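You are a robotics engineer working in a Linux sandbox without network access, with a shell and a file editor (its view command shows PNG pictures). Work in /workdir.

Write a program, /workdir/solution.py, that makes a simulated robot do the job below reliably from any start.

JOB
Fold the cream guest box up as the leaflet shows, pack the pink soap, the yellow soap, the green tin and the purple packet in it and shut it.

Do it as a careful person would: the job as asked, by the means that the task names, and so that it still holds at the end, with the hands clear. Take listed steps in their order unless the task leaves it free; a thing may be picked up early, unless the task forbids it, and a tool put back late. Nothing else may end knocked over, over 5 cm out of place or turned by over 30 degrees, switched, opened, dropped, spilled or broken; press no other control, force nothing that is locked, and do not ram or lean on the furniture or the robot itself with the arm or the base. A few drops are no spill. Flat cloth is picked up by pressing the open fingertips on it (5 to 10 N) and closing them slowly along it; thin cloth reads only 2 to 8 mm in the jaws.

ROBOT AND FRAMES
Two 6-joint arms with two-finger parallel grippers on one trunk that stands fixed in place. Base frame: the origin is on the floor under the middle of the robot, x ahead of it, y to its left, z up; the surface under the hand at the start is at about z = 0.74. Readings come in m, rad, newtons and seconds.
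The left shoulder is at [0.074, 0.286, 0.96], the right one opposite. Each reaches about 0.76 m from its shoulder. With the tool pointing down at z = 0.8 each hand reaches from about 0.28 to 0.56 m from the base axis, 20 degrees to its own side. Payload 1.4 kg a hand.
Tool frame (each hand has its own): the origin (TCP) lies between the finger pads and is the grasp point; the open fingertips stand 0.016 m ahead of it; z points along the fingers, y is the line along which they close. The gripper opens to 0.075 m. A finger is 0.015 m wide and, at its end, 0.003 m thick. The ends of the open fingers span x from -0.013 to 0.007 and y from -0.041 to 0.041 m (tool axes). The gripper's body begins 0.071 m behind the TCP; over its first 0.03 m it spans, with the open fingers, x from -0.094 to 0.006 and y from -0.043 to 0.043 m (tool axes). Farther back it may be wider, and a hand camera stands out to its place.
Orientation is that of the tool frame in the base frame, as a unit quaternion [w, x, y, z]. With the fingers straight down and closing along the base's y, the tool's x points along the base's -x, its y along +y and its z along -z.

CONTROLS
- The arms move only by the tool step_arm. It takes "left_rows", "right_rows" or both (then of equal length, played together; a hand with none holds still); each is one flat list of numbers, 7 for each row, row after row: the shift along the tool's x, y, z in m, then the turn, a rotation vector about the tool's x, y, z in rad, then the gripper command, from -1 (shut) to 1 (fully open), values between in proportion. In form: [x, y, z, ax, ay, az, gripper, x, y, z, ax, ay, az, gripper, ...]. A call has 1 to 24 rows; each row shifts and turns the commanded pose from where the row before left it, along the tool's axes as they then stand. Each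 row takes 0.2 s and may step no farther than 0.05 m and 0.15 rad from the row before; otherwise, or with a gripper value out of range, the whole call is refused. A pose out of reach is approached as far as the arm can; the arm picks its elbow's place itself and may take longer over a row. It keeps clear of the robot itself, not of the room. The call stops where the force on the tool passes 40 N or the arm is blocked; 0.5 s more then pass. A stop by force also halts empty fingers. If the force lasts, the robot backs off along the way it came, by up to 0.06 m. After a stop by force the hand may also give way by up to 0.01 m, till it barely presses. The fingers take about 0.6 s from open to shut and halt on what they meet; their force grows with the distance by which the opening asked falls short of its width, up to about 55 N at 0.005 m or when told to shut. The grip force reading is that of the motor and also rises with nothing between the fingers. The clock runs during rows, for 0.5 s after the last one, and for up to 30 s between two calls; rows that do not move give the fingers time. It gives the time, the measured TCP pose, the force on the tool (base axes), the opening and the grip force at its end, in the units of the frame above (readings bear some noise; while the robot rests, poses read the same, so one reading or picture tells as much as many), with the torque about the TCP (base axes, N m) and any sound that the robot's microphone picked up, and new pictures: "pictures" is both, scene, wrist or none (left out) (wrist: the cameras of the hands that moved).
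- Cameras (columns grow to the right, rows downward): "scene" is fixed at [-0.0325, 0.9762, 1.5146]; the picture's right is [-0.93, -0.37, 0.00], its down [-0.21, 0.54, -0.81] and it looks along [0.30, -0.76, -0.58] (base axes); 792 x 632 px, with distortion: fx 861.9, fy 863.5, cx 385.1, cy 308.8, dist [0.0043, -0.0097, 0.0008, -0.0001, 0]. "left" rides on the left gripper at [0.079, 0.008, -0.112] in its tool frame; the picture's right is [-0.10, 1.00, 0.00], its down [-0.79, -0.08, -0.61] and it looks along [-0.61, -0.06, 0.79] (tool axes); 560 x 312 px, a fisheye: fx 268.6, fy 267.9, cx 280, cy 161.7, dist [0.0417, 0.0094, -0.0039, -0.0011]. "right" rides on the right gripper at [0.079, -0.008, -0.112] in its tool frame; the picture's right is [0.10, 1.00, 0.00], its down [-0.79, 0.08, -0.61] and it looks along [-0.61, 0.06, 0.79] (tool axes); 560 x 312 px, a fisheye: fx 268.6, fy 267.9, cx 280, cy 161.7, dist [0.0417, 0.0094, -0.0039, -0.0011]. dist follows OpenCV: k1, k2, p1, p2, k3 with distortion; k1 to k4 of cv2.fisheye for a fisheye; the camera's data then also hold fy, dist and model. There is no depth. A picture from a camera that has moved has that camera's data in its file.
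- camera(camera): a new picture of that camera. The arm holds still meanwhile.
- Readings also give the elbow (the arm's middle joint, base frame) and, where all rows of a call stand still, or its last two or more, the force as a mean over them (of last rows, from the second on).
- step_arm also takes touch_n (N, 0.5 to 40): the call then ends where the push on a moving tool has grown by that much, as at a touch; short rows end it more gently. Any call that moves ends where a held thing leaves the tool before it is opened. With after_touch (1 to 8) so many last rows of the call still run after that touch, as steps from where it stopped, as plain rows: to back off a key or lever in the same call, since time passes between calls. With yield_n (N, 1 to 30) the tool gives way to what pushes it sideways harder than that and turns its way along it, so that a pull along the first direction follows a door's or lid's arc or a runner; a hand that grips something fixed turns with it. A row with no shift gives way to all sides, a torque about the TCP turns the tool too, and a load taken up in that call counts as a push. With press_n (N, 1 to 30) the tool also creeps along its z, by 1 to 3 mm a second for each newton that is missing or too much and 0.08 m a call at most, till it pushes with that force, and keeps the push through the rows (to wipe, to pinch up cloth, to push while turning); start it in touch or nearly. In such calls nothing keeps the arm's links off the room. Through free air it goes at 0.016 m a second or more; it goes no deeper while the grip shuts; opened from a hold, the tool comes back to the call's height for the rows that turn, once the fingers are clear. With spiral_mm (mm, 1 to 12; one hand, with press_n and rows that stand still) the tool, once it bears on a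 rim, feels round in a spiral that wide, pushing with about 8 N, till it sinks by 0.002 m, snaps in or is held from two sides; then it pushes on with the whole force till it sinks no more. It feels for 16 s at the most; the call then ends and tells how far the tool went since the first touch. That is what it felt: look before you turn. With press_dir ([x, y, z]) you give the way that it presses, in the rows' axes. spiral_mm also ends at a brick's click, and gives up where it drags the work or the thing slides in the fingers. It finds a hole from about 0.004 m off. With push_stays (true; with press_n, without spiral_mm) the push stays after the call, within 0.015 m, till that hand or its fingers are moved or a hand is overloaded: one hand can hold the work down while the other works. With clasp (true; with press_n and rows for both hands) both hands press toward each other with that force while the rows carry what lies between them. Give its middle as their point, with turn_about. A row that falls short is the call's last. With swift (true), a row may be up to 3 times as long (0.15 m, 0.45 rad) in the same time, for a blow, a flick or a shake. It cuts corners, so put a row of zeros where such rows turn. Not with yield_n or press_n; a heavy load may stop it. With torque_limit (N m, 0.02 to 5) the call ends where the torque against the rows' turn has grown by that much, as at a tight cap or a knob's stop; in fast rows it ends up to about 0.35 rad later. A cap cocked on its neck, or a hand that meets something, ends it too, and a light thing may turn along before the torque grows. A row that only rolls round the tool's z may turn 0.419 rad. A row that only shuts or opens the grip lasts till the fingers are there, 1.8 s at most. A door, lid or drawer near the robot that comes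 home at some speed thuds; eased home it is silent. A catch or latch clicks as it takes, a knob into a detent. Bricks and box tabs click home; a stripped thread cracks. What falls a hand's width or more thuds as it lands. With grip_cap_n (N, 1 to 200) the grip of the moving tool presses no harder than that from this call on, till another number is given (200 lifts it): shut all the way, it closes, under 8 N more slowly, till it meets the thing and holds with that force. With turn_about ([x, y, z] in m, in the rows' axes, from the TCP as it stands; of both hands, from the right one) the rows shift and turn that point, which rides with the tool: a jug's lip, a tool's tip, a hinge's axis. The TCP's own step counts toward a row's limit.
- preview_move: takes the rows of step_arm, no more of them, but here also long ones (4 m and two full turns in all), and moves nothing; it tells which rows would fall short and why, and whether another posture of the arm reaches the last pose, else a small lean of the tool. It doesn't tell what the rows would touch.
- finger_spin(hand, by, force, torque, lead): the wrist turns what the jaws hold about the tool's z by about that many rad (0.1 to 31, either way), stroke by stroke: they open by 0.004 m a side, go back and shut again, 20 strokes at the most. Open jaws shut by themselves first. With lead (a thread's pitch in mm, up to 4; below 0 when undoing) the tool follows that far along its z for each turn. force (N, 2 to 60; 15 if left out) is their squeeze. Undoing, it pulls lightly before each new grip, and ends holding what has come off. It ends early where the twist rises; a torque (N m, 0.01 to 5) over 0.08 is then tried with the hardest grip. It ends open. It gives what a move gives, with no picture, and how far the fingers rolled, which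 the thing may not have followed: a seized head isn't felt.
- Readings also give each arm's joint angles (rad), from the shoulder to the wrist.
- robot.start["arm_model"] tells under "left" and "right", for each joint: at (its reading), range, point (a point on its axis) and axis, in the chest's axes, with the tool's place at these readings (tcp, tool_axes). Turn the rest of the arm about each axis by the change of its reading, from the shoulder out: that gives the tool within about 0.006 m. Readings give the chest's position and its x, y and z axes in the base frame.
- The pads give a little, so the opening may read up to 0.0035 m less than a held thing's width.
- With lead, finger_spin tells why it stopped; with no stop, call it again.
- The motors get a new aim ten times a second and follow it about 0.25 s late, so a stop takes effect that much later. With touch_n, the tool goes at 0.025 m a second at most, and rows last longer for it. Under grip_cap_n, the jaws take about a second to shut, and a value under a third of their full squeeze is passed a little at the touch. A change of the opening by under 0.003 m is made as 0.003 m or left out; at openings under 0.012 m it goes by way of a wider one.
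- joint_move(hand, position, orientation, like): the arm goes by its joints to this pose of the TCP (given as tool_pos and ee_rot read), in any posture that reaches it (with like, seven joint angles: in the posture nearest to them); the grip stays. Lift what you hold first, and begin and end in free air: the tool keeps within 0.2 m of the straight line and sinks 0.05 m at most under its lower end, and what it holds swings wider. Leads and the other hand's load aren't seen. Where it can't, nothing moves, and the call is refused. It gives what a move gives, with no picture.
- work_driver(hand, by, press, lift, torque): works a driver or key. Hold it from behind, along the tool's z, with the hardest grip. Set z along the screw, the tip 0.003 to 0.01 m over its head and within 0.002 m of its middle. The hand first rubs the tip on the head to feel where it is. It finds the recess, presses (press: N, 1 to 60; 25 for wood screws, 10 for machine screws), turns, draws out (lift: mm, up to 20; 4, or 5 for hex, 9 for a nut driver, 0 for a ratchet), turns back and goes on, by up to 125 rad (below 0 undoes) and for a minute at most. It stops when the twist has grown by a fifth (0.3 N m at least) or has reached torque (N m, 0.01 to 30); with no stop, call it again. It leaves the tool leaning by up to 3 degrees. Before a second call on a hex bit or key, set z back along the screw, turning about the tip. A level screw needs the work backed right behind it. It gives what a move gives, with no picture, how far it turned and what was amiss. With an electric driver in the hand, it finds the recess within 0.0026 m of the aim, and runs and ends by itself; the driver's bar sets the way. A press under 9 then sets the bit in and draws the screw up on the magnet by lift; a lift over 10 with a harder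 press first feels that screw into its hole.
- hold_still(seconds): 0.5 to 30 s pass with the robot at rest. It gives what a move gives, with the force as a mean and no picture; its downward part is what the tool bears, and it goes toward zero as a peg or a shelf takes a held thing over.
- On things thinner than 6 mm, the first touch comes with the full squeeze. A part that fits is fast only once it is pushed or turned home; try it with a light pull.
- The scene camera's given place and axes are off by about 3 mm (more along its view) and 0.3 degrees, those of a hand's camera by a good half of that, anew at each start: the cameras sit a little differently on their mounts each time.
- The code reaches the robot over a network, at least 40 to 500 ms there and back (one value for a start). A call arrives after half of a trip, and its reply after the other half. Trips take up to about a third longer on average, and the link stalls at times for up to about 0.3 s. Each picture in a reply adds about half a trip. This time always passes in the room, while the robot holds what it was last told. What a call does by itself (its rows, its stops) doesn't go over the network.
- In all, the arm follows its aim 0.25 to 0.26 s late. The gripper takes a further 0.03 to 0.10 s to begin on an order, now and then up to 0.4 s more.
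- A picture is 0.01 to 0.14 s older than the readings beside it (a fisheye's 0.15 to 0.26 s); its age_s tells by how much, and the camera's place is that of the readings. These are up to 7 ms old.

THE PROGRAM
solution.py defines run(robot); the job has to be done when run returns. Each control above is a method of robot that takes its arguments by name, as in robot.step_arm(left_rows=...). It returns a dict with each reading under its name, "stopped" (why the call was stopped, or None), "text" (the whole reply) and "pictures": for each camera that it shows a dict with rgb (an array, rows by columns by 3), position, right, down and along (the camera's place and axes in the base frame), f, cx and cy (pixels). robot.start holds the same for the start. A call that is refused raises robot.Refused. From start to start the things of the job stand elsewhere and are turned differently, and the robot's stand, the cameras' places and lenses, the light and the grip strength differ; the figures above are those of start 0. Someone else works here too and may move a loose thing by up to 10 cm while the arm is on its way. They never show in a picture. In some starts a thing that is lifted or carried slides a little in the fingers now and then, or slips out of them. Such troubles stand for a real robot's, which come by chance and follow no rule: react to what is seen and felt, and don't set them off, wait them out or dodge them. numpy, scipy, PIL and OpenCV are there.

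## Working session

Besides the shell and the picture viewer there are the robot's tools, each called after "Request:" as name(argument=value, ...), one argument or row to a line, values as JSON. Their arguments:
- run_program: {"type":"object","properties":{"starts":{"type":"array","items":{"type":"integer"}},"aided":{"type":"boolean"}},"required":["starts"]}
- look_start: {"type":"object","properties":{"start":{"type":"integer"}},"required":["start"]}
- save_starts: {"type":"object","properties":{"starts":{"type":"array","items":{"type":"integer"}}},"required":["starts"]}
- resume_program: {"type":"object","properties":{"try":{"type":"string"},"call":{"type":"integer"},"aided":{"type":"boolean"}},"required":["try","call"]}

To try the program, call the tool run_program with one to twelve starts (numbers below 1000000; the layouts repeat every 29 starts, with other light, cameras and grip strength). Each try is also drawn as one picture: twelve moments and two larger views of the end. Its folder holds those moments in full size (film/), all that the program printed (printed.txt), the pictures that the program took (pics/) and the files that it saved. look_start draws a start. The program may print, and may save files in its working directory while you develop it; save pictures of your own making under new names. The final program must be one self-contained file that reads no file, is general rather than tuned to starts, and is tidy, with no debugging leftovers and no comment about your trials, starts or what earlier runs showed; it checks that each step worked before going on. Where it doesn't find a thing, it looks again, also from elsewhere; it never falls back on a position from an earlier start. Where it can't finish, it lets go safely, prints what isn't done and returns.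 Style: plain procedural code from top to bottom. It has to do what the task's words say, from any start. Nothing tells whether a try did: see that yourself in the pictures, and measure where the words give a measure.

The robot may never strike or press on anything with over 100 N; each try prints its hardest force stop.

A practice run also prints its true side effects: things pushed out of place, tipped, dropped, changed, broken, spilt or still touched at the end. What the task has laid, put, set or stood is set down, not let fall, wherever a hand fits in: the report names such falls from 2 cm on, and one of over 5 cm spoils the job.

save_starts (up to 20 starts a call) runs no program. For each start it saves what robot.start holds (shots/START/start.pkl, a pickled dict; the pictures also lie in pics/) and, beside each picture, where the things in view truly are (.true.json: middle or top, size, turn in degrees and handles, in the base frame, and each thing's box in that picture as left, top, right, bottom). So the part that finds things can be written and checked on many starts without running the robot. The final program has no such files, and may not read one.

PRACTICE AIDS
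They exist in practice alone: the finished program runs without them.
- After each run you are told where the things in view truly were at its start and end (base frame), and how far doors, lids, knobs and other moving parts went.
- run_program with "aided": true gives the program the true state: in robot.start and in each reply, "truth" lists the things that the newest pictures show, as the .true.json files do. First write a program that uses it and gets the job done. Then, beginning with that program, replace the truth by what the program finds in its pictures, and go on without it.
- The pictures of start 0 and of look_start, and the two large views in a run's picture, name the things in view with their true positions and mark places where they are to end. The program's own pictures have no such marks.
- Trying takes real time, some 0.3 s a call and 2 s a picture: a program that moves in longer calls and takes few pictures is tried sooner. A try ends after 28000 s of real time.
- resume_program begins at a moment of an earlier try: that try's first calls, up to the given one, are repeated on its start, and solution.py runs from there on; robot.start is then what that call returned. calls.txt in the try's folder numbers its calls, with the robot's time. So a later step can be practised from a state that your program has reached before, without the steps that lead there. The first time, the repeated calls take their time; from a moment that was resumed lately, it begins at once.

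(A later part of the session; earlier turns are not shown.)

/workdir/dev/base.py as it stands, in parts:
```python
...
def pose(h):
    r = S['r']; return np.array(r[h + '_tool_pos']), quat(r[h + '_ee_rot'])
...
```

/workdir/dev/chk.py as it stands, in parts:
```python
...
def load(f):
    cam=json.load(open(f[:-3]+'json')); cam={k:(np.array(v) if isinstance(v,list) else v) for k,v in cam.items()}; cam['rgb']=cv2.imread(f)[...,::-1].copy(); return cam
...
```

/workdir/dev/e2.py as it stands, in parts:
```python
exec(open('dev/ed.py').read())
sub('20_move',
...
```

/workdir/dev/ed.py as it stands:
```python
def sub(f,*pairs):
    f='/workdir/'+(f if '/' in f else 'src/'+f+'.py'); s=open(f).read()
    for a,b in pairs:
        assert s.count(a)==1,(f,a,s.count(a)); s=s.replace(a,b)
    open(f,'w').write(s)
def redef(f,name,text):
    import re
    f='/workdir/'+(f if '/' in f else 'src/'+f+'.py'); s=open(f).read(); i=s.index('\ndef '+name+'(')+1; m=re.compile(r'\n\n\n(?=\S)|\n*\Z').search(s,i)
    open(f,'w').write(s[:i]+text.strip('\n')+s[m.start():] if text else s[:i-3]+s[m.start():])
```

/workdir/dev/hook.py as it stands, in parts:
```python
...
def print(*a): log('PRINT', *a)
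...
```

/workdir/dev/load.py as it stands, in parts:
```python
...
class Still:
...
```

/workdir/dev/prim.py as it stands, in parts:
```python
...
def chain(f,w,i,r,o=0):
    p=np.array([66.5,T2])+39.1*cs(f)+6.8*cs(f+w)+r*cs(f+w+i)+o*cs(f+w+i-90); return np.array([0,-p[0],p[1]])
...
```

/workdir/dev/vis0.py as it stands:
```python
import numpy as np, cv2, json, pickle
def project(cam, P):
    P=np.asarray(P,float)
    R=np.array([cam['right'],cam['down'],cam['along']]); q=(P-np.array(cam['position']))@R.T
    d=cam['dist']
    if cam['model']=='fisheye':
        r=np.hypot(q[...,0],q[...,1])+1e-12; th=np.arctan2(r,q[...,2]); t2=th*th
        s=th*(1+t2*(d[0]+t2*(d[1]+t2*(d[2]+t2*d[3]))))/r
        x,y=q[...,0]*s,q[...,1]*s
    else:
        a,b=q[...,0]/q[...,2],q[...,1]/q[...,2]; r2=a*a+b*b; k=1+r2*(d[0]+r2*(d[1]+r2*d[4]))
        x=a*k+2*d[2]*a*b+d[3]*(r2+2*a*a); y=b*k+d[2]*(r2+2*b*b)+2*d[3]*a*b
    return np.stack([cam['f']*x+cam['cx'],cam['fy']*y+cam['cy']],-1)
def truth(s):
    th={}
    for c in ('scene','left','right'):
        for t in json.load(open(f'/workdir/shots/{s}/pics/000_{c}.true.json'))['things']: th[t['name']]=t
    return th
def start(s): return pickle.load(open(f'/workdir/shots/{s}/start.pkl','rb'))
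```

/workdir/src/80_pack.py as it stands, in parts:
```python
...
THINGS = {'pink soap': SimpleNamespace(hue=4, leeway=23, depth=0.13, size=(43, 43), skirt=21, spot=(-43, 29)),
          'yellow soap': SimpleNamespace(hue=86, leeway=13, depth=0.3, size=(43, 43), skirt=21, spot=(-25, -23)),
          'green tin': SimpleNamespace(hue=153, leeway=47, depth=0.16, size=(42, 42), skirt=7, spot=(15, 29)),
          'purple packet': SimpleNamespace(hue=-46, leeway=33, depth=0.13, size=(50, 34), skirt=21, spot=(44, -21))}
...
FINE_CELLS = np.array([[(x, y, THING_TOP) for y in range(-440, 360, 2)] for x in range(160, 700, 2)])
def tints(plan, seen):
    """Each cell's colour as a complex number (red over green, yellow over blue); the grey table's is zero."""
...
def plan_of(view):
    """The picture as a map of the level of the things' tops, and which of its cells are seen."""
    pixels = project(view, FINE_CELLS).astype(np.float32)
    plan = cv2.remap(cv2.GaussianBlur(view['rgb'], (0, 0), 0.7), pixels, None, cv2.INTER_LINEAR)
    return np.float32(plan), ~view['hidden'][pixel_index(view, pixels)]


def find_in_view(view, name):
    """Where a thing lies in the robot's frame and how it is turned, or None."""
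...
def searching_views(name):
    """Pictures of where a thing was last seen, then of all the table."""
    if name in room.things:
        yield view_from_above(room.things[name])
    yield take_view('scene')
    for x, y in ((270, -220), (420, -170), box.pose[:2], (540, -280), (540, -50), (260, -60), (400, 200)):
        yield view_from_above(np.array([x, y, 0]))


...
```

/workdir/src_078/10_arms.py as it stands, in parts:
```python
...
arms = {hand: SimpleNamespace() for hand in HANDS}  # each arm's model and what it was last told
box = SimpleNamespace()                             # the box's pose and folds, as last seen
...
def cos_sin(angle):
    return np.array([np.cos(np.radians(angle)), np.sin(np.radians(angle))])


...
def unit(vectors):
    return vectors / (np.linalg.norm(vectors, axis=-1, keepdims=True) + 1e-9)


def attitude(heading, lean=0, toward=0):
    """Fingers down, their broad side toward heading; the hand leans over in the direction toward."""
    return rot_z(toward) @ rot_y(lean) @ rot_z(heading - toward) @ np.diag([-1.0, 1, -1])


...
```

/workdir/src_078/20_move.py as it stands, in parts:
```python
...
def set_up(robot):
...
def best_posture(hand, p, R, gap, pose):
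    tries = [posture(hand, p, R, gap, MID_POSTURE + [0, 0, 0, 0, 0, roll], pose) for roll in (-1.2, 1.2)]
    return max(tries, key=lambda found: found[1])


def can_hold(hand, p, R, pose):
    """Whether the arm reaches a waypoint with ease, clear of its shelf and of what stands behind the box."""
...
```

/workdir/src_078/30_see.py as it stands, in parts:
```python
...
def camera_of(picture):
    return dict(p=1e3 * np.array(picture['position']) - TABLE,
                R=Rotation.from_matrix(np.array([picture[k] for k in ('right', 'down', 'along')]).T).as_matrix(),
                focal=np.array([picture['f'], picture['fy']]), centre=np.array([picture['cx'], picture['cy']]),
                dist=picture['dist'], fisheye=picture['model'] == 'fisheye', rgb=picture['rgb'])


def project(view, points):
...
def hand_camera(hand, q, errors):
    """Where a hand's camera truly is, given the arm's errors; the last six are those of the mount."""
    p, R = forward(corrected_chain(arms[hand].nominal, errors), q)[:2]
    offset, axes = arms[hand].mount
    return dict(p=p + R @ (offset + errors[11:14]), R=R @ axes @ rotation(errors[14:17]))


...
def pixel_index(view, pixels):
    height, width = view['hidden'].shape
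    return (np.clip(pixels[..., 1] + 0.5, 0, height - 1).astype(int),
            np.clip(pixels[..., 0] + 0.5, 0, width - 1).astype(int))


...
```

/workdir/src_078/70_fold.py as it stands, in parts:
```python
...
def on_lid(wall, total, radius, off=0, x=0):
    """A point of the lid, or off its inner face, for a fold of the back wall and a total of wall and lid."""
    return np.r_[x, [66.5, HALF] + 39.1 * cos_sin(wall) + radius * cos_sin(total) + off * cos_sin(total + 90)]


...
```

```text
truly, at the start (base frame, m): cream guest box middle [0.444, 0.159, 0.741], turned -32.0 degrees; pink soap middle [0.426, -0.166, 0.756], turned 71.0 degrees; cream guest box inside top [0.444, 0.161, 0.743], turned -32.0 degrees; yellow soap middle [0.453, -0.087, 0.756], turned 71.0 degrees; green tin middle [0.354, -0.142, 0.755], turned 71.0 degrees; purple packet middle [0.381, -0.062, 0.756], turned 71.0 degrees; cream guest box left front ear middle [0.308, 0.14, 0.741], turned to -0.0 degrees (shut 90.0, open 0.0); cream guest box left side middle [0.353, 0.215, 0.741], turned to 0.0 degrees (shut 90.0, open 0.0); cream guest box front wall middle [0.399, 0.086, 0.741], turned to -0.0 degrees (shut 90.0, open 0.0); cream guest box wall top middle [0.387, 0.066, 0.741], turned to -0.0 degrees (shut 90.0, open 0.0); cream guest box inner wall middle [0.375, 0.047, 0.741], turned to 0.0 degrees (shut 90.0, open 0.0); cream guest box left back ear middle [0.398, 0.288, 0.741], turned to 0.0 degrees (shut 90.0, open 0.0); cream guest box back wall middle [0.489, 0.233, 0.741], turned to -0.0 degrees (shut 90.0, open 0.0); cherry wood tray middle [0.404, -0.114, 0.746], turned 71.0 degrees; cream guest box right front ear middle [0.488, 0.03, 0.741], turned to -0.0 degrees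 (shut 90.0, open 0.0); cream guest box right side middle [0.534, 0.104, 0.741], turned to 0.0 degrees (shut 90.0, open 0.0)
truly, at the end (base frame, m): cream guest box middle [0.386, 0.126, 0.741], turned 2.0 degrees; cream guest box inside top [0.386, 0.128, 0.743], turned 2.0 degrees; cherry wood tray middle [0.404, -0.114, 0.746], turned 71.0 degrees; cream guest box back wall middle [0.384, 0.194, 0.761], turned to 87.0 degrees (shut 90.0, open 0.0); cream guest box lid middle [0.386, 0.133, 0.777], turned to 96.0 degrees (shut 90.0, open 0.0); cream guest box left lid wing middle [0.305, 0.128, 0.763], turned to 94.8 degrees (shut 90.0, open 0.0); cream guest box left side middle [0.3, 0.123, 0.761], turned to 89.7 degrees (shut 90.0, open 0.0); cream guest box left front ear middle [0.326, 0.06, 0.761], turned to 89.5 degrees (shut 90.0, open 0.0); cream guest box wall top middle [0.389, 0.063, 0.781], turned to 86.7 degrees (shut 90.0, open 0.0); cream guest box front wall middle [0.389, 0.059, 0.761], turned to 89.2 degrees (shut 90.0, open 0.0); cream guest box inner wall middle [0.388, 0.066, 0.762], turned to 92.3 degrees (shut 90.0, open 0.0); cream guest box right side middle [0.473, 0.129, 0.761], turned to 89.7 degrees (shut 90.0, open 0.0); damp guest towel middle [0.452, -0.622, 0.775], its own corners [[0.543, -0.591, 0.763], [0.444, -0.536, 0.763], [0.294, -0.714, 0.763], [0.549, -0.728, 0.764]], 49% lying open; muddy handkerchief middle [0.097, -0.582, 0.761], its own corners [[0.217, -0.502, 0.761], [0.024, -0.462, 0.761], [-0.017, -0.657, 0.761], [0.176, -0.697, 0.761]], 100% lying open
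truly, parts that move: cream guest box left front ear turns from 90 (shut) to 0 (open) degrees: -0 at the start, -6.6 to 146.8 on the way, 89.5 at the end; cream guest box left side turns from 90 (shut) to 0 (open) degrees: 0 at the start, 0 to 139 on the way, 89.7 at the end; cream guest box front wall turns from 90 (shut) to 0 (open) degrees: -0 at the start, -3 to 90.6 on the way, 89.2 at the end; cream guest box wall top turns from 90 (shut) to 0 (open) degrees: -0 at the start, -0.1 to 98.1 on the way, 86.7 at the end; cream guest box inner wall turns from 90 (shut) to 0 (open) degrees: 0 at the start, -0.2 to 109.7 on the way, 92.3 at the end; cream guest box left back ear turns from 90 (shut) to 0 (open) degrees: 0 at the start, -6.8 to 146.2 on the way, 89.5 at the end; cream guest box back wall turns from 90 (shut) to 0 (open) degrees: -0 at the start, -0.2 to 90.7 on the way, 87 at the end; cream guest box right front ear turns from 90 (shut) to 0 (open) degrees: -0 at the start, -25.9 to 146.6 on the way, 89.5 at the end
turn_up was stopped: the left side is not between the fingers
turn_up was stopped: the right side is not between the fingers
the box is folded, packed and shut

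start 212: the program ran to its end; ended at 1236 s after 720 calls; force stops 0; side effects: none; picture: runs/079_start212/film.png
truly, at the start (base frame, m): cream guest box middle [0.519, 0.1, 0.741], turned 77.0 degrees; pink soap middle [0.52, -0.294, 0.756], turned 78.0 degrees; cream guest box inside top [0.517, 0.1, 0.743], turned 77.0 degrees; yellow soap middle [0.537, -0.212, 0.756], turned 78.0 degrees; green tin middle [0.446, -0.279, 0.755], turned 78.0 degrees; purple packet middle [0.463, -0.196, 0.756], turned 78.0 degrees; cream guest box left lid wing middle [0.332, 0.044, 0.741], turned to 0.0 degrees (shut 90.0, open 0.0); cream guest box lid flap middle [0.281, 0.154, 0.741], turned to 0.0 degrees (shut 90.0, open 0.0); cream guest box lid middle [0.356, 0.137, 0.741], turned to 0.0 degrees (shut 90.0, open 0.0); cream guest box left back ear middle [0.412, 0.016, 0.741], turned to 0.0 degrees (shut 90.0, open 0.0); cream guest box back wall middle [0.435, 0.119, 0.741], turned to -0.0 degrees (shut 90.0, open 0.0); muddy handkerchief middle [0.147, -0.632, 0.761], its own corners [[0.267, -0.552, 0.761], [0.074, -0.512, 0.761], [0.033, -0.707, 0.761], [0.226, -0.747, 0.761]], 100% lying open; cream guest box right lid wing middle [0.375, 0.232, 0.741], turned to 0.0 degrees (shut 90.0, open 0.0); cream guest box left side middle [0.495, -0.004, 0.741], turned to 0.0 degrees (shut 90.0, open 0.0); cream guest box right back ear middle [0.459, 0.222, 0.741], turned to 0.0 degrees (shut 90.0, open 0.0); cream guest box left front ear middle [0.58, -0.023, 0.741], turned to 0.0 degrees (shut 90.0, open 0.0)
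truly, at the end (base frame, m): cream guest box middle [0.377, 0.1, 0.741], turned -7.0 degrees; cream guest box inside top [0.377, 0.102, 0.743], turned -7.0 degrees; cherry wood tray middle [0.491, -0.245, 0.746], turned 78.0 degrees; cream guest box wall top middle [0.369, 0.037, 0.781], turned to 90.3 degrees (shut 90.0, open 0.0); cream guest box front wall middle [0.369, 0.034, 0.761], turned to 89.2 degrees (shut 90.0, open 0.0); cream guest box back wall middle [0.386, 0.167, 0.761], turned to 87.0 degrees (shut 90.0, open 0.0); cream guest box left front ear middle [0.307, 0.045, 0.761], turned to 89.5 degrees (shut 90.0, open 0.0); cream guest box inner wall middle [0.37, 0.041, 0.761], turned to 88.7 degrees (shut 90.0, open 0.0); cream guest box lid flap middle [0.37, 0.046, 0.759], turned to 83.2 degrees (shut 90.0, open 0.0); cream guest box right front ear middle [0.431, 0.029, 0.761], turned to 89.5 degrees (shut 90.0, open 0.0); cream guest box left lid wing middle [0.297, 0.116, 0.763], turned to 90.1 degrees (shut 90.0, open 0.0); cream guest box left side middle [0.291, 0.111, 0.761], turned to 89.7 degrees (shut 90.0, open 0.0); cream guest box lid middle [0.378, 0.107, 0.777], turned to 96.1 degrees (shut 90.0, open 0.0); cream guest box right side middle [0.463, 0.089, 0.761], turned to 89.8 degrees (shut 90.0, open 0.0); cream guest box right lid wing middle [0.459, 0.095, 0.763], turned to 89.4 degrees (shut 90.0, open 0.0); muddy handkerchief middle [0.147, -0.632, 0.761], its own corners [[0.267, -0.552, 0.761], [0.074, -0.512, 0.761], [0.033, -0.707, 0.761], [0.226, -0.747, 0.761]], 100% lying open
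truly, parts that move: cream guest box left lid wing turns from 90 (shut) to 0 (open) degrees: 0 at the start, 0 to 157.8 on the way, 90.1 at the end; cream guest box lid flap turns from 90 (shut) to 0 (open) degrees: 0 at the start, 0 to 107.3 on the way, 83.2 at the end; cream guest box lid turns from 90 (shut) to 0 (open) degrees: 0 at the start, -1.2 to 96.1 on the way, 96.1 at the end; cream guest box left back ear turns from 90 (shut) to 0 (open) degrees: 0 at the start, -7 to 145.9 on the way, 89.3 at the end; cream guest box back wall turns from 90 (shut) to 0 (open) degrees: -0 at the start, -0.2 to 90.7 on the way, 87 at the end; cream guest box right lid wing turns from 90 (shut) to 0 (open) degrees: 0 at the start, 0 to 171.5 on the way, 89.4 at the end; cream guest box left side turns from 90 (shut) to 0 (open) degrees: 0 at the start, 0 to 139.4 on the way, 89.7 at the end; cream guest box right back ear turns from 90 (shut) to 0 (open) degrees: 0 at the start, -36.6 to 146.5 on the way, 90 at the end
the box is folded, packed and shut

start 213: the program ran to its end; ended at 1630 s after 782 calls; force stops 1, the hardest at 40 N; side effects: none; picture: runs/079_start213/film.png
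truly, at the start (base frame, m): cream guest box middle [0.47, 0.163, 0.741], turned -173.0 degrees; pink soap middle [0.329, -0.213, 0.756], turned -16.0 degrees; cream guest box inside top [0.47, 0.161, 0.743], turned -173.0 degrees; yellow soap middle [0.409, -0.237, 0.756], turned -16.0 degrees; green tin middle [0.35, -0.14, 0.755], turned -16.0 degrees; purple packet middle [0.43, -0.164, 0.756], turned -16.0 degrees; cherry wood tray middle [0.38, -0.189, 0.746], turned -16.0 degrees; cream guest box right side middle [0.364, 0.15, 0.741], turned to 0.0 degrees (shut 90.0, open 0.0); cream guest box right back ear middle [0.375, 0.065, 0.741], turned to 0.0 degrees (shut 90.0, open 0.0); cream guest box right front ear middle [0.354, 0.237, 0.741], turned to -0.0 degrees (shut 90.0, open 0.0); cream guest box right lid wing middle [0.395, -0.018, 0.741], turned to 0.0 degrees (shut 90.0, open 0.0); cream guest box back wall middle [0.48, 0.077, 0.741], turned to -0.0 degrees (shut 90.0, open 0.0); cream guest box front wall middle [0.459, 0.248, 0.741], turned to -0.0 degrees (shut 90.0, open 0.0); cream guest box lid middle [0.49, -0.003, 0.741], turned to 0.0 degrees (shut 90.0, open 0.0); cream guest box wall top middle [0.456, 0.271, 0.741], turned to -0.0 degrees (shut 90.0, open 0.0); cream guest box lid flap middle [0.499, -0.079, 0.741], turned to 0.0 degrees (shut 90.0, open 0.0)
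truly, at the end (base frame, m): cream guest box middle [0.37, 0.085, 0.741], turned -6.0 degrees; cream guest box inside top [0.37, 0.086, 0.743], turned -6.0 degrees; cherry wood tray middle [0.38, -0.189, 0.746], turned -16.0 degrees; cream guest box wall top middle [0.363, 0.021, 0.781], turned to 86.7 degrees (shut 90.0, open 0.0); cream guest box front wall middle [0.363, 0.018, 0.761], turned to 89.2 degrees (shut 90.0, open 0.0); cream guest box left front ear middle [0.301, 0.028, 0.761], turned to 89.5 degrees (shut 90.0, open 0.0); cream guest box inner wall middle [0.364, 0.025, 0.762], turned to 92.2 degrees (shut 90.0, open 0.0); cream guest box back wall middle [0.377, 0.152, 0.761], turned to 87.0 degrees (shut 90.0, open 0.0); cream guest box left lid wing middle [0.289, 0.098, 0.763], turned to 91.3 degrees (shut 90.0, open 0.0); cream guest box left side middle [0.284, 0.094, 0.761], turned to 89.7 degrees (shut 90.0, open 0.0); cream guest box lid middle [0.371, 0.092, 0.777], turned to 96.1 degrees (shut 90.0, open 0.0); cream guest box right side middle [0.456, 0.075, 0.761], turned to 89.7 degrees (shut 90.0, open 0.0); cream guest box right lid wing middle [0.452, 0.081, 0.763], turned to 89.6 degrees (shut 90.0, open 0.0); muddy handkerchief middle [0.097, -0.582, 0.761], its own corners [[0.217, -0.502, 0.761], [0.024, -0.462, 0.761], [-0.017, -0.657, 0.761], [0.176, -0.697, 0.761]], 100% lying open; damp guest towel middle [0.452, -0.622, 0.775], its own corners [[0.543, -0.591, 0.763], [0.444, -0.536, 0.763], [0.294, -0.714, 0.763], [0.549, -0.728, 0.764]], 49% lying open
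truly, parts that move: cream guest box right side turns from 90 (shut) to 0 (open) degrees: 0 at the start, 0 to 144 on the way, 89.7 at the end; cream guest box right back ear turns from 90 (shut) to 0 (open) degrees: 0 at the start, -17.8 to 146.5 on the way, 90.1 at the end; cream guest box right front ear turns from 90 (shut) to 0 (open) degrees: -0 at the start, -17.4 to 146.5 on the way, 89.5 at the end; cream guest box right lid wing turns from 90 (shut) to 0 (open) degrees: 0 at the start, 0 to 163.5 on the way, 89.6 at the end; cream guest box back wall turns from 90 (shut) to 0 (open) degrees: -0 at the start, -0.2 to 90.7 on the way, 87 at the end; cream guest box front wall turns from 90 (shut) to 0 (open) degrees: -0 at the start, -1.7 to 90 on the way, 89.2 at the end; cream guest box lid turns from 90 (shut) to 0 (open) degrees: 0 at the start, -1.3 to 96.1 on the way, 96.1 at the end; cream guest box wall top turns from 90 (shut) to 0 (open) degrees: -0 at the start, -0.1 to 98.1 on the way, 86.7 at the end
turn_up was stopped: stopped in row 2 (left hand): the force on the tool passed its limit at 40 N (the readings are from after the stop)
overbend was stopped: the left side is not between the fingers
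overbend was stopped: the left side is not between the fingers
the box is folded, packed and shut

start 214: the program ran to its end; ended at 1229 s after 764 calls; force stops 0; side effects: none; picture: runs/079_start214/film.png
truly, at the start (base frame, m): cream guest box middle [0.55, 0.217, 0.741], turned 44.0 degrees; pink soap middle [0.386, -0.158, 0.756], turned -6.0 degrees; cream guest box inside top [0.549, 0.219, 0.743], turned 44.0 degrees; yellow soap middle [0.47, -0.167, 0.756], turned -6.0 degrees; green tin middle [0.394, -0.083, 0.755], turned -6.0 degrees; purple packet middle [0.477, -0.091, 0.756], turned -6.0 degrees; damp guest towel middle [0.502, -0.621, 0.775], its own corners [[0.594, -0.591, 0.763], [0.494, -0.536, 0.763], [0.344, -0.714, 0.763], [0.599, -0.728, 0.764]], 49% lying open; cream guest box left back ear middle [0.415, 0.206, 0.741], turned to 0.0 degrees (shut 90.0, open 0.0); muddy handkerchief middle [0.148, -0.582, 0.761], its own corners [[0.267, -0.502, 0.761], [0.074, -0.462, 0.761], [0.033, -0.657, 0.761], [0.226, -0.696, 0.761]], 100% lying open; cream guest box left lid wing middle [0.363, 0.274, 0.741], turned to 0.0 degrees (shut 90.0, open 0.0); cream guest box left side middle [0.473, 0.144, 0.741], turned to 0.0 degrees (shut 90.0, open 0.0); cream guest box left front ear middle [0.534, 0.081, 0.741], turned to -0.0 degrees (shut 90.0, open 0.0); cream guest box back wall middle [0.491, 0.28, 0.741], turned to -0.0 degrees (shut 90.0, open 0.0); cream guest box lid middle [0.435, 0.338, 0.741], turned to 0.0 degrees (shut 90.0, open 0.0); cream guest box lid flap middle [0.382, 0.394, 0.741], turned to 0.0 degrees (shut 90.0, open 0.0); cherry wood tray middle [0.432, -0.125, 0.746], turned -6.0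 degrees
truly, at the end (base frame, m): cream guest box middle [0.37, 0.093, 0.741], turned -1.0 degrees; cream guest box inside top [0.37, 0.095, 0.743], turned -1.0 degrees; cherry wood tray middle [0.432, -0.125, 0.746], turned -6.0 degrees; cream guest box back wall middle [0.371, 0.161, 0.761], turned to 87.0 degrees (shut 90.0, open 0.0); cream guest box wall top middle [0.37, 0.03, 0.781], turned to 86.4 degrees (shut 90.0, open 0.0); cream guest box left front ear middle [0.307, 0.031, 0.761], turned to 89.5 degrees (shut 90.0, open 0.0); cream guest box front wall middle [0.37, 0.027, 0.761], turned to 89.2 degrees (shut 90.0, open 0.0); cream guest box inner wall middle [0.37, 0.034, 0.762], turned to 92.6 degrees (shut 90.0, open 0.0); cream guest box lid flap middle [0.37, 0.038, 0.759], turned to 83.3 degrees (shut 90.0, open 0.0); cream guest box left lid wing middle [0.289, 0.1, 0.763], turned to 92.8 degrees (shut 90.0, open 0.0); cream guest box lid middle [0.37, 0.1, 0.777], turned to 96.0 degrees (shut 90.0, open 0.0); cream guest box left side middle [0.284, 0.094, 0.761], turned to 89.7 degrees (shut 90.0, open 0.0); muddy handkerchief middle [0.148, -0.582, 0.761], its own corners [[0.267, -0.502, 0.761], [0.074, -0.462, 0.761], [0.033, -0.657, 0.761], [0.226, -0.696, 0.761]], 100% lying open; cream guest box right side middle [0.457, 0.093, 0.761], turned to 89.7 degrees (shut 90.0, open 0.0); damp guest towel middle [0.502, -0.621, 0.775], its own corners [[0.594, -0.591, 0.763], [0.494, -0.536, 0.763], [0.344, -0.714, 0.763], [0.599, -0.728, 0.764]], 49% lying open
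truly, parts that move: cream guest box left back ear turns from 90 (shut) to 0 (open) degrees: 0 at the start, -10.7 to 147.1 on the way, 89.5 at the end; cream guest box left lid wing turns from 90 (shut) to 0 (open) degrees: 0 at the start, 0 to 164.5 on the way, 92.8 at the end; cream guest box left side turns from 90 (shut) to 0 (open) degrees: 0 at the start, 0 to 141.1 on the way, 89.7 at the end; cream guest box left front ear turns from 90 (shut) to 0 (open) degrees: -0 at the start, -10.4 to 146.3 on the way, 89.5 at the end; cream guest box back wall turns from 90 (shut) to 0 (open) degrees: -0 at the start, -0.2 to 90.7 on the way, 87 at the end; cream guest box lid turns from 90 (shut) to 0 (open) degrees: 0 at the start, -0.6 to 96 on the way, 96 at the end; cream guest box lid flap turns from 90 (shut) to 0 (open) degrees: 0 at the start, 0 to 105.8 on the way, 83.3 at the end; cream guest box right lid wing turns from 90 (shut) to 0 (open) degrees: 0 at the start, 0 to 172 on the way, 90.2 at the end
turn_up was stopped: the right side is not between the fingers
the box is folded, packed and shut
```

```bash
cd /workdir && cp solution.py dev/banked_079.py && rm -rf src_079 src_076 src_078 && cp -r src src_079 && cat > dev/ends.py <<'E'
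import sys, glob, cv2, numpy as np
rows = []
for d in sorted(glob.glob(f'/workdir/runs/{sys.argv[1]}_*')):
    f = sorted(glob.glob(d + '/film/*.png'))
    im = cv2.imread(f[-1]); im = cv2.resize(im, (400, 320), interpolation=cv2.INTER_AREA)
    cv2.putText(im, d.split('start')[-1], (4, 22), 0, .7, (0, 255, 255), 2); rows.append(im)
while len(rows) % 4: rows.append(np.zeros_like(rows[0]))
cv2.imwrite('/workdir/v/a.jpg', np.vstack([np.hstack(rows[i:i + 4]) for i in range(0, len(rows), 4)]))
E
python3 dev/ends.py 079; ls runs/079_start204/pics | wc -l; ls runs/079_start204/pics | tail -130 | grep png | tr '\n' ' '; cat dev/ef.py | head -40
```

```text
476
565_right.png 574_left.png 575_scene.png 576_right.png 580_right.png 585_right.png 589_right.png 590_scene.png 591_left.png 592_scene.png 594_right.png 596_right.png 602_right.png 603_scene.png 604_left.png 612_right.png 614_right.png 615_scene.png 617_right.png 619_right.png 621_right.png 624_right.png 626_right.png 628_right.png 630_right.png 634_scene.png 636_right.png 638_right.png 640_right.png 642_right.png 644_right.png 646_right.png 648_right.png 651_scene.png 653_right.png 655_right.png 657_right.png 663_right.png 664_scene.png 665_left.png 672_right.png 673_scene.png 675_right.png 677_right.png 680_right.png 682_right.png 688_right.png 689_scene.png 690_left.png 698_right.png 700_right.png 701_scene.png 703_right.png 705_right.png 714_right.png 715_scene.png 716_left.png 724_right.png 727_right.png 738_right.png 739_scene.png 740_left.png 758_right.png 759_scene.png 760_left.png exec(open('/workdir/dev/load.py').read())
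s=open('/workdir/src/80_pack.py').read().replace('scores.max() < 0.6','scores.max() <= 0').replace('/ weights.sum(), yaws[turn]','/ weights.sum(), yaws[turn], scores.max()'); exec(s)
def one(d):
    out=[]; R=[pickle.load(open(f,'rb')) for f in sorted(glob.glob(d+'/find*.pkl'))]
    for i,(v,name,res,t) in enumerate(R):
        T={name:t} if t else {}
        if d.endswith('072_start172'): T={n:dict(centre=[c[0]+.022,c[1]+.003,.756],yaw=27,tilt=0) for n,c in zip(THINGS,([.355,-.293],[.43,-.256],[.321,-.225],[.396,-.188]))}
        for n,t in T.items():
            p=np.array(t['centre'])*1e3-TABLE; r=find_in_view(v,n)
            vis=1-v['hidden'][pixel_index(v,project(v,p+np.array([(x,y,10) for x in(-20,0,20) for y in(-20,0,20)])))].mean()
            out.append(dict(id=f"{d.split('/')[-1]}:{i+1}",n=n,vis=vis,up=unit(v['p']-p)[2],fish=v['fisheye'],r=r,old=res if n==name else None,p=p,yaw=t['yaw'],tilt=t.get('tilt',0)))
    return out
ds=[os.path.dirname(d) for d in sorted(glob.glob(f'/workdir/runs/{sys.argv[1]}/find01.pkl'))]
O=sum(multiprocessing.Pool(2).map(one,ds,1),[]); pickle.dump(O,open('/tmp/ef.pkl','wb'))
```

View /workdir/v/a.jpg

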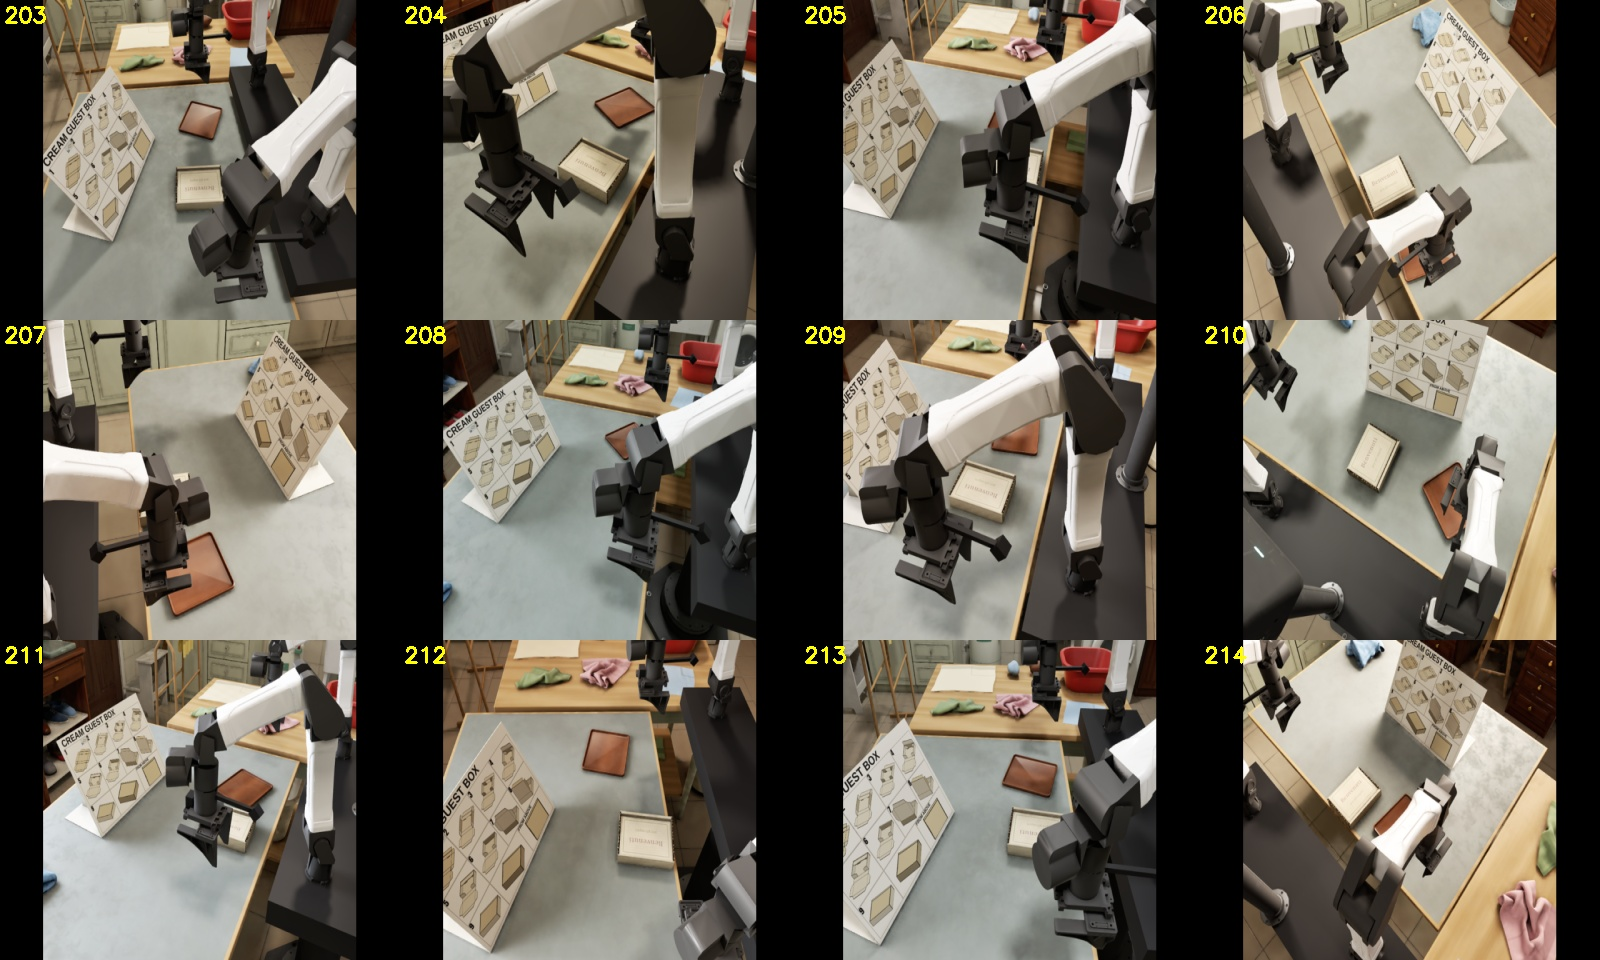

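```bash
cd /workdir && export OMP_NUM_THREADS=1 OPENBLAS_NUM_THREADS=1 && cat dev/load.py | cut -c1-220 | head -20; cat runs/079_start204/pics/619_right.json | tr -d ' \n' | cut -c1-500; python3 - <<'E'
import cv2, numpy as np
n = '614_right 615_scene 617_right 619_right 624_right 651_scene 653_right 655_right 705_right'.split()
I = [cv2.putText(cv2.resize(cv2.imread(f'/workdir/runs/079_start204/pics/{k}.png'), (520, 290)), k, (4, 20), 0, .6, (0, 255, 255), 2) for k in n]
cv2.imwrite('/workdir/v/a.jpg', np.vstack([np.hstack(I[i:i + 3]) for i in (0, 3, 6)]))
E
```

```text
import sys,glob,pickle,json,time,os
sys.path.insert(0,'/workdir/dev')
from vis0 import start,truth
for _f in sorted(glob.glob('/workdir/src/*.py')): exec(compile(open(_f).read(),_f,'exec'))
np.set_printoptions(precision=1,suppress=True,linewidth=200)
def draw(view,pose=None,folds=None,z=2,crop=True,mask=True):
    im=view['rgb'][...,::-1].copy()
    if mask: cv2.drawContours(im,cv2.findContours(view['hidden'].astype(np.uint8),cv2.RETR_LIST,cv2.CHAIN_APPROX_SIMPLE)[0],-1,(255,0,255),1)
    im=cv2.resize(im,None,fx=z,fy=z,interpolation=cv2.INTER_CUBIC)
    if pose is not None:
        P,T,ch=edges_in_sight(view,pose,folds); u=project(view,P); f,n,c=nearest_edges(view,P,T,2); ok=(c>.2)&(np.linalg.norm(f-u,axis=1)<1)
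        for p,o in zip(u,ok): cv2.circle(im,tuple(((p+.5)*z*4-2).astype(int)),4,(0,200,0) if o else (0,0,255),-1,cv2.LINE_AA,2)
        if crop and not view['fisheye']:
            c=(u.min(0)+u.max(0))/2*z; im=cv2.resize(cv2.getRectSubPix(im,(448*z,250*z),tuple(map(float,c))),(560*z,312*z))
    return im
def sheet(ims,cols,w,name='/workdir/v/a.jpg'):
    h=int(w*ims[0].shape[0]/ims[0].shape[1]); ims=[cv2.resize(i,(w,h),interpolation=cv2.INTER_AREA) for i in ims]; ims+=[0*ims[0]]*(-len(ims)%cols)
    cv2.imwrite(name,np.vstack([np.hstack(ims[i:i+cols]) for i in range(0,len(ims),cols)]))
class Still:
    def __init__(s,st): s.start=st; s.r=st
{"position":[0.3421,-0.1979,0.9951],"right":[-0.47,0.8818,-0.0381],"down":[0.6894,0.3938,0.6081],"along":[0.5513,0.2595,-0.793],"f":268.6,"cx":280.0,"cy":161.7,"fy":267.9,"dist":[0.0417,0.0094,-0.0039,-0.0011],"model":"fisheye","age_s":0.198}
```

View /workdir/v/a.jpg

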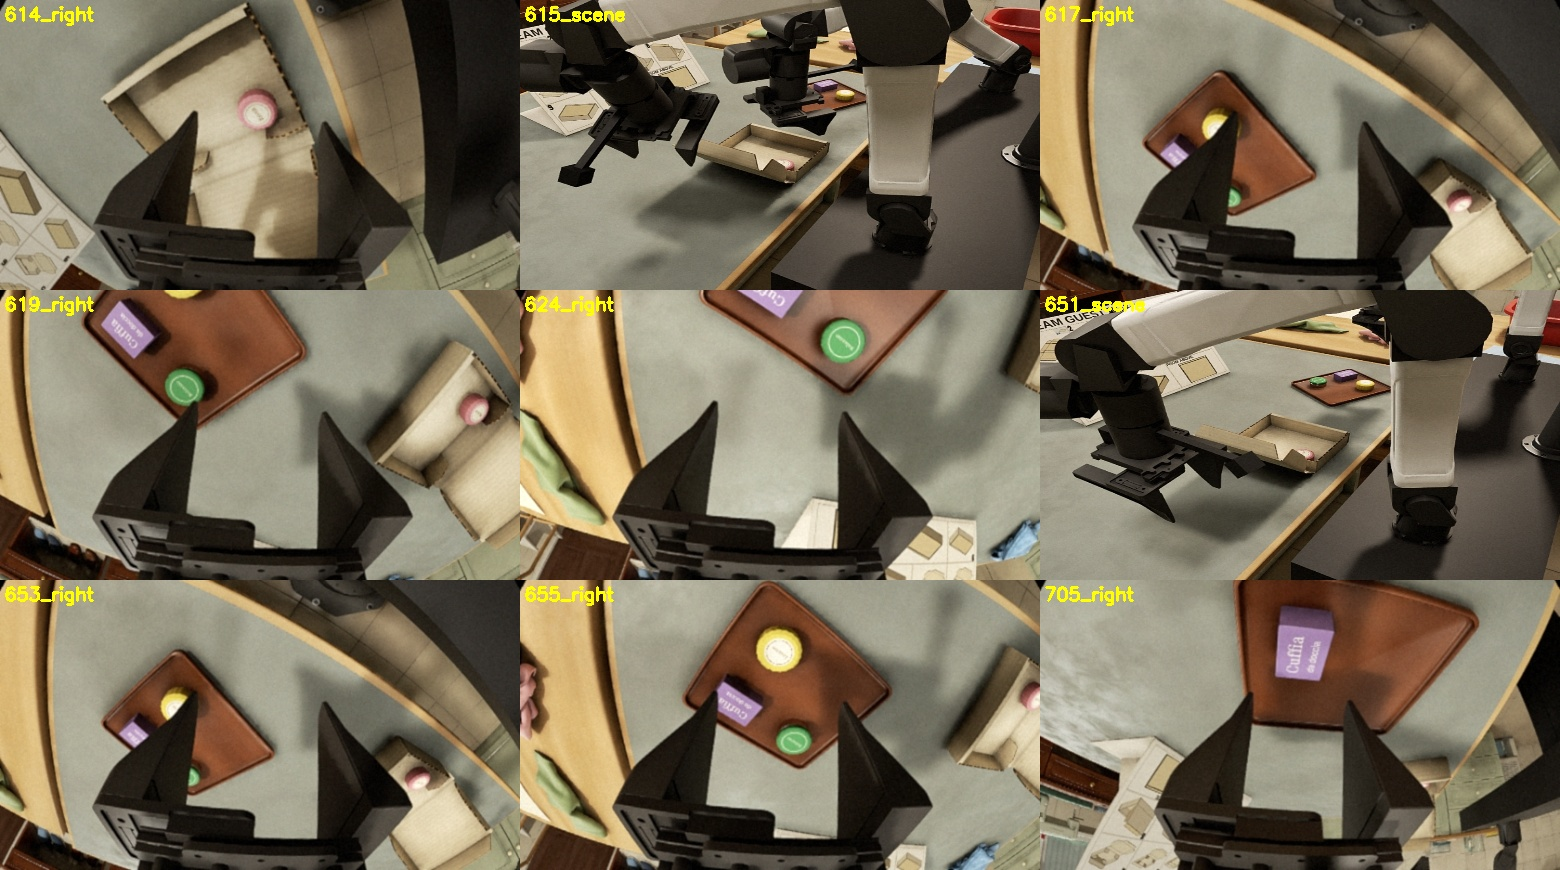

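```bash
cd /workdir && export OMP_NUM_THREADS=1 OPENBLAS_NUM_THREADS=1 && cat > dev/cov.py <<'E'
exec(open('/workdir/dev/load.py').read())
import itertools
set_up(Still(start(1003))); box.pose = np.array([370., 75, 0])
v0 = [pickle.load(open(f, 'rb'))[0] for f in sorted(glob.glob('/workdir/runs/078_start187/find0*.pkl'))]
v0 = [v for v in v0 if v['fisheye']][0]
G = FINE_CELLS[::5, ::5]
def cover(x, y):
    place = np.array([x, y, 0.]); away = (place - arms['right'].chain['points'][0]) * [1, 1, 0]; b = np.degrees(np.arctan2(away[1], away[0]))
    for beyond in sorted(range(-200, 90, 15), key=abs):
        p = place + beyond * unit(away) + [0, 0, 125]
        if can_hold('right', p, attitude(b), np.zeros(3)): break
    q = best_posture('right', p, attitude(b), 75, np.zeros(3))[0]; v = {**v0, **hand_camera('right', q, np.zeros(17))}
    ok = np.ones(G.shape[:2], bool)
    for a in range(0, 360, 45): ok &= ~v['hidden'][pixel_index(v, project(v, G + np.r_[24 * cos_sin(a), 0]))]
    return ok & (unit(v['p'] - G)[..., 2] > 0.62)
want = (G[..., 0] > 190) & (G[..., 0] < 630) & (G[..., 1] > -400) & (G[..., 1] < 40)
old = ((270, -220), (420, -170), (370, 75), (540, -280), (540, -50), (260, -60), (400, 200))
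C = {p: cover(*p) for p in [*old, *itertools.product(range(220, 600, 40), range(-380, 60, 60))]}
n = sum(C[p].astype(int) for p in old); print('old', (n > 0)[want].mean(), (n > 1)[want].mean())
S = [(370, 75), (400, 200)]; n = sum(C[p].astype(int) for p in S)
for k in range(9):
    p = max((p for p in C if p not in S), key=lambda p: (C[p] * 0.15 ** n)[want].sum()); S.append(p); n = n + C[p]; print(p, round((n > 0)[want].mean(), 3), round((n > 1)[want].mean(), 3))
for name, S in (('grid', [(x, y) for x in (260, 380, 500) for y in (-340, -200, -60)]), ('grid2', [(x, y) for x in (240, 360, 480) for y in (-340, -200, -60)])):
    n = sum(cover(*p).astype(int) for p in S + [(370, 75), (400, 200)]); print(name, (n > 0)[want].mean(), (n > 1)[want].mean())
s=open('/workdir/src/80_pack.py').read().replace('scores.max() < 0.6','scores.max() <= 0').replace('/ weights.sum(), yaws[turn]','/ weights.sum(), yaws[turn], round(float(scores.max()), 2)'); exec(s)
for k in ('615_scene', '651_scene'):
    j = json.load(open(f'/workdir/runs/079_start204/pics/{k}.json')); j['rgb'] = cv2.imread(f'/workdir/runs/079_start204/pics/{k}.png')[..., ::-1].copy(); v = camera_of(j); v['hidden'] = np.zeros(j['rgb'].shape[:2], bool)
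    print([find_in_view(v, n) for n in THINGS])
    t = tints(*plan_of(v))[np.linalg.norm(FINE_CELLS - [370, -264, 25], axis=-1) < 20]; print(np.percentile(np.degrees(np.angle(t)), [10, 50, 90]), np.percentile(abs(t), [10, 50, 90]))
E
python3 dev/cov.py
```

```text
old 0.8436992969172525 0.5018929150892374
(300, -200) 0.496 0.116
(420, -140) 0.688 0.191
(260, -260) 0.812 0.326
(460, -200) 0.888 0.453
(220, -320) 0.93 0.577
(540, -80) 0.968 0.667
(300, -140) 0.986 0.782
(580, -140) 0.991 0.826
(220, -260) 0.992 0.886
grid 0.944835045970795 0.7360735532720389
grid2 0.9626825310978907 0.7447268793942672
[(array([329.1, 116.8,  25. ]), 0, 0.55), (array([ 375.3, -277.1,   25. ]), 0, 1.11), (array([422.8, 209.9,  25. ]), 0, 0.05), (array([ 446.7, -316.2,   25. ]), 65, 1.31)]
[62.4 79.1 82.7] [0.  0.7 1.2]
[(array([329.1, 117.6,  25. ]), 0, 0.56), (array([ 375.3, -277.2,   25. ]), 0, 1.12), (array([ 483.5, -236. ,   25. ]), 0, 1.36), (array([ 446.7, -316.2,   25. ]), 65, 1.31)]
[64.5 79.2 82.3] [0.  0.7 1.2]
```

```bash
cd /workdir && export OMP_NUM_THREADS=1 OPENBLAS_NUM_THREADS=1 && python3 - <<'E'
exec(open('dev/ed.py').read())
sub('80_pack', ("    for x, y in ((270, -220), (420, -170), box.pose[:2], (540, -280), (540, -50), (260, -60), (400, 200)):\n",
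"""    for x, y in ((300, -200), (420, -140), box.pose[:2], (260, -260), (460, -200), (540, -80), (220, -320),
                 (300, -140), (580, -140), (400, 200)):
"""))
E
rm -rf src_table && cp -r src src_table
grep -h -E 'LOOK.*BW=' runs/078_*/log.txt | awk '{print $(NF-1),$NF}' | head -12 | tr '\n' ';'; echo
cat > dev/air.py <<'E'
exec(open('/workdir/dev/load.py').read())
set_up(Still(start(1003))); print(np.degrees(arms['left'].chain['limits']).T)
def frame(sign, T): return np.array([sign, 0, 0.]), np.r_[0, cos_sin(T + 90)], np.r_[0, cos_sin(T)]
def tool(sign, T, f, flip, lean):
    X, N, A = frame(sign, T); c, s = cos_sin(f); u = c * X + s * N; c, s = cos_sin(lean)
    z = -(c * A + s * u); x = flip * (c * u - s * A); return np.c_[x, np.cross(z, x), z]
def ok(p, R, pose):
    q, m = best_posture('left', p, R, 20, pose)
    if m < -1: return 'X'
    if m < .1: l = arms['left'].chain['limits']; return str(1 + np.minimum(q - l[:, 0], l[:, 1] - q).argmin())
    return '.' if can_hold('left', p, R, pose) else 's'
if __name__ == '__main__':
  P = [np.array(p, float) for p in ((350, 145, 0), (375, 145, 0), (400, 195, 0))]
  for W, T in ((50, 60), (80, 90)):
    for sign, flip, lean in ((1, -1, 0), (1, -1, 15), (1, 1, 50), (1, 1, 70), (-1, 1, 30), (-1, 1, 45), (-1, -1, 0), (-1, -1, 25)):
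        X, N, A = frame(sign, T)
        print(T, 'twist', sign, flip, lean, *[''.join(ok(on_lid(W, T, 88, x=82.1 * sign) + 20 * (cos_sin(f) @ [X, N]), tool(sign, T, f, flip, lean), pose) for f in range(0, 161, 10)) for pose in P])
    for sign, flip, lean in ((1, -1, 0), (1, -1, -10), (-1, 1, 50), (-1, 1, 40)):
        X, N, A = frame(sign, T)
        print(T, 'crimp', sign, flip, lean, *[''.join(ok(on_lid(W, T, 80, 10, x=55 * sign), tool(sign, T, -r, flip, lean), pose) for r in range(0, 61, 10)) for pose in P])
  for W, T in ((50, 60), (40, 50)):
    for h in (0, 180):
        print(T, 'flap', h, *[''.join(ok(on_lid(W, T, 123) + 10 * np.r_[0, cos_sin(T + f)], attitude(h, 90 - T - f, 90), pose) for f in range(0, 121, 10)) for pose in P])
E
python3 dev/air.py
```

```text
LID=5 rw=99(90);BW=51(48) LID=9;257/0.55/99 BW=51(43);245/0.55/99 BW=51(43);277/0.57/99 BW=51(43);BW=51(43) rw=99(90);329/0.61/99 BW=51(43);LID=66(68) fl=57(55);LID=99(96) fl=87(83);LID=7(2) rw=102(90);LID=11(11) rw=102(90);LID=57(65) fl=62(56);
[[-148.  -88.    2.  -88.    2. -118.]
 [ 173.  118.  175.   88.  178.  118.]]
60 twist 1 -1 0 ...........666666 ...........666666 444........66666X
60 twist 1 -1 15 4444........66666 XXX444......66666 XXXXX44.....66666
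60 twist 1 1 50 XXXX4446......... XXXXX444......... XXXXXX44.........
60 twist 1 1 70 XXXXXX4466....... XXXXXXX44........ XXXXXXX44........
60 twist -1 1 30 .............6666 .............6666 ..............666
60 twist -1 1 45 333........666666 3s.........666666 ss...........6666
60 twist -1 -1 0 66X66666......... 66X66666......... 666X66666........
60 twist -1 -1 25 6X666............ 6X666............ 66X6666..........
60 crimp 1 -1 0 ....... ....... .......
60 crimp 1 -1 -10 ....... ....... .......
60 crimp -1 1 50 333sss6 33ss... ss....6
60 crimp -1 1 40 sssss.. ssss... .......
90 twist 1 -1 0 ..............666 ..............666 .............6666
90 twist 1 -1 15 4444444.......666 XXXXX444......666 XXXXXX44......666
90 twist 1 1 50 XXXXXXX4666...... XXXXXXXX466...... XXXXXXXX44.......
90 twist 1 1 70 XXXXXXXXX4666.... XXXXXXXXXX66..... XXXXXXXXX466.....
90 twist -1 1 30 ........66666666X ........66666666X .........66666666
90 twist -1 1 45 ......666666666XX ......6666666666X ........666666666
90 twist -1 -1 0 6666............. 6666............. 66666............
90 twist -1 -1 25 66............... 66............... 6666.............
90 crimp 1 -1 0 ....... ....... .......
90 crimp 1 -1 -10 ....... ....... .......
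90 crimp -1 1 50 sssss.. ssss... .......
90 crimp -1 1 40 ....... ....... .......
60 flap 0 .........4444 .........4444 ..........444
60 flap 180 666X666666444 666X666666444 6666XX6666644
50 flap 0 ...........44 ...........44 4...........4
50 flap 180 66666X6666664 6666XX6666664 666666X666664
```

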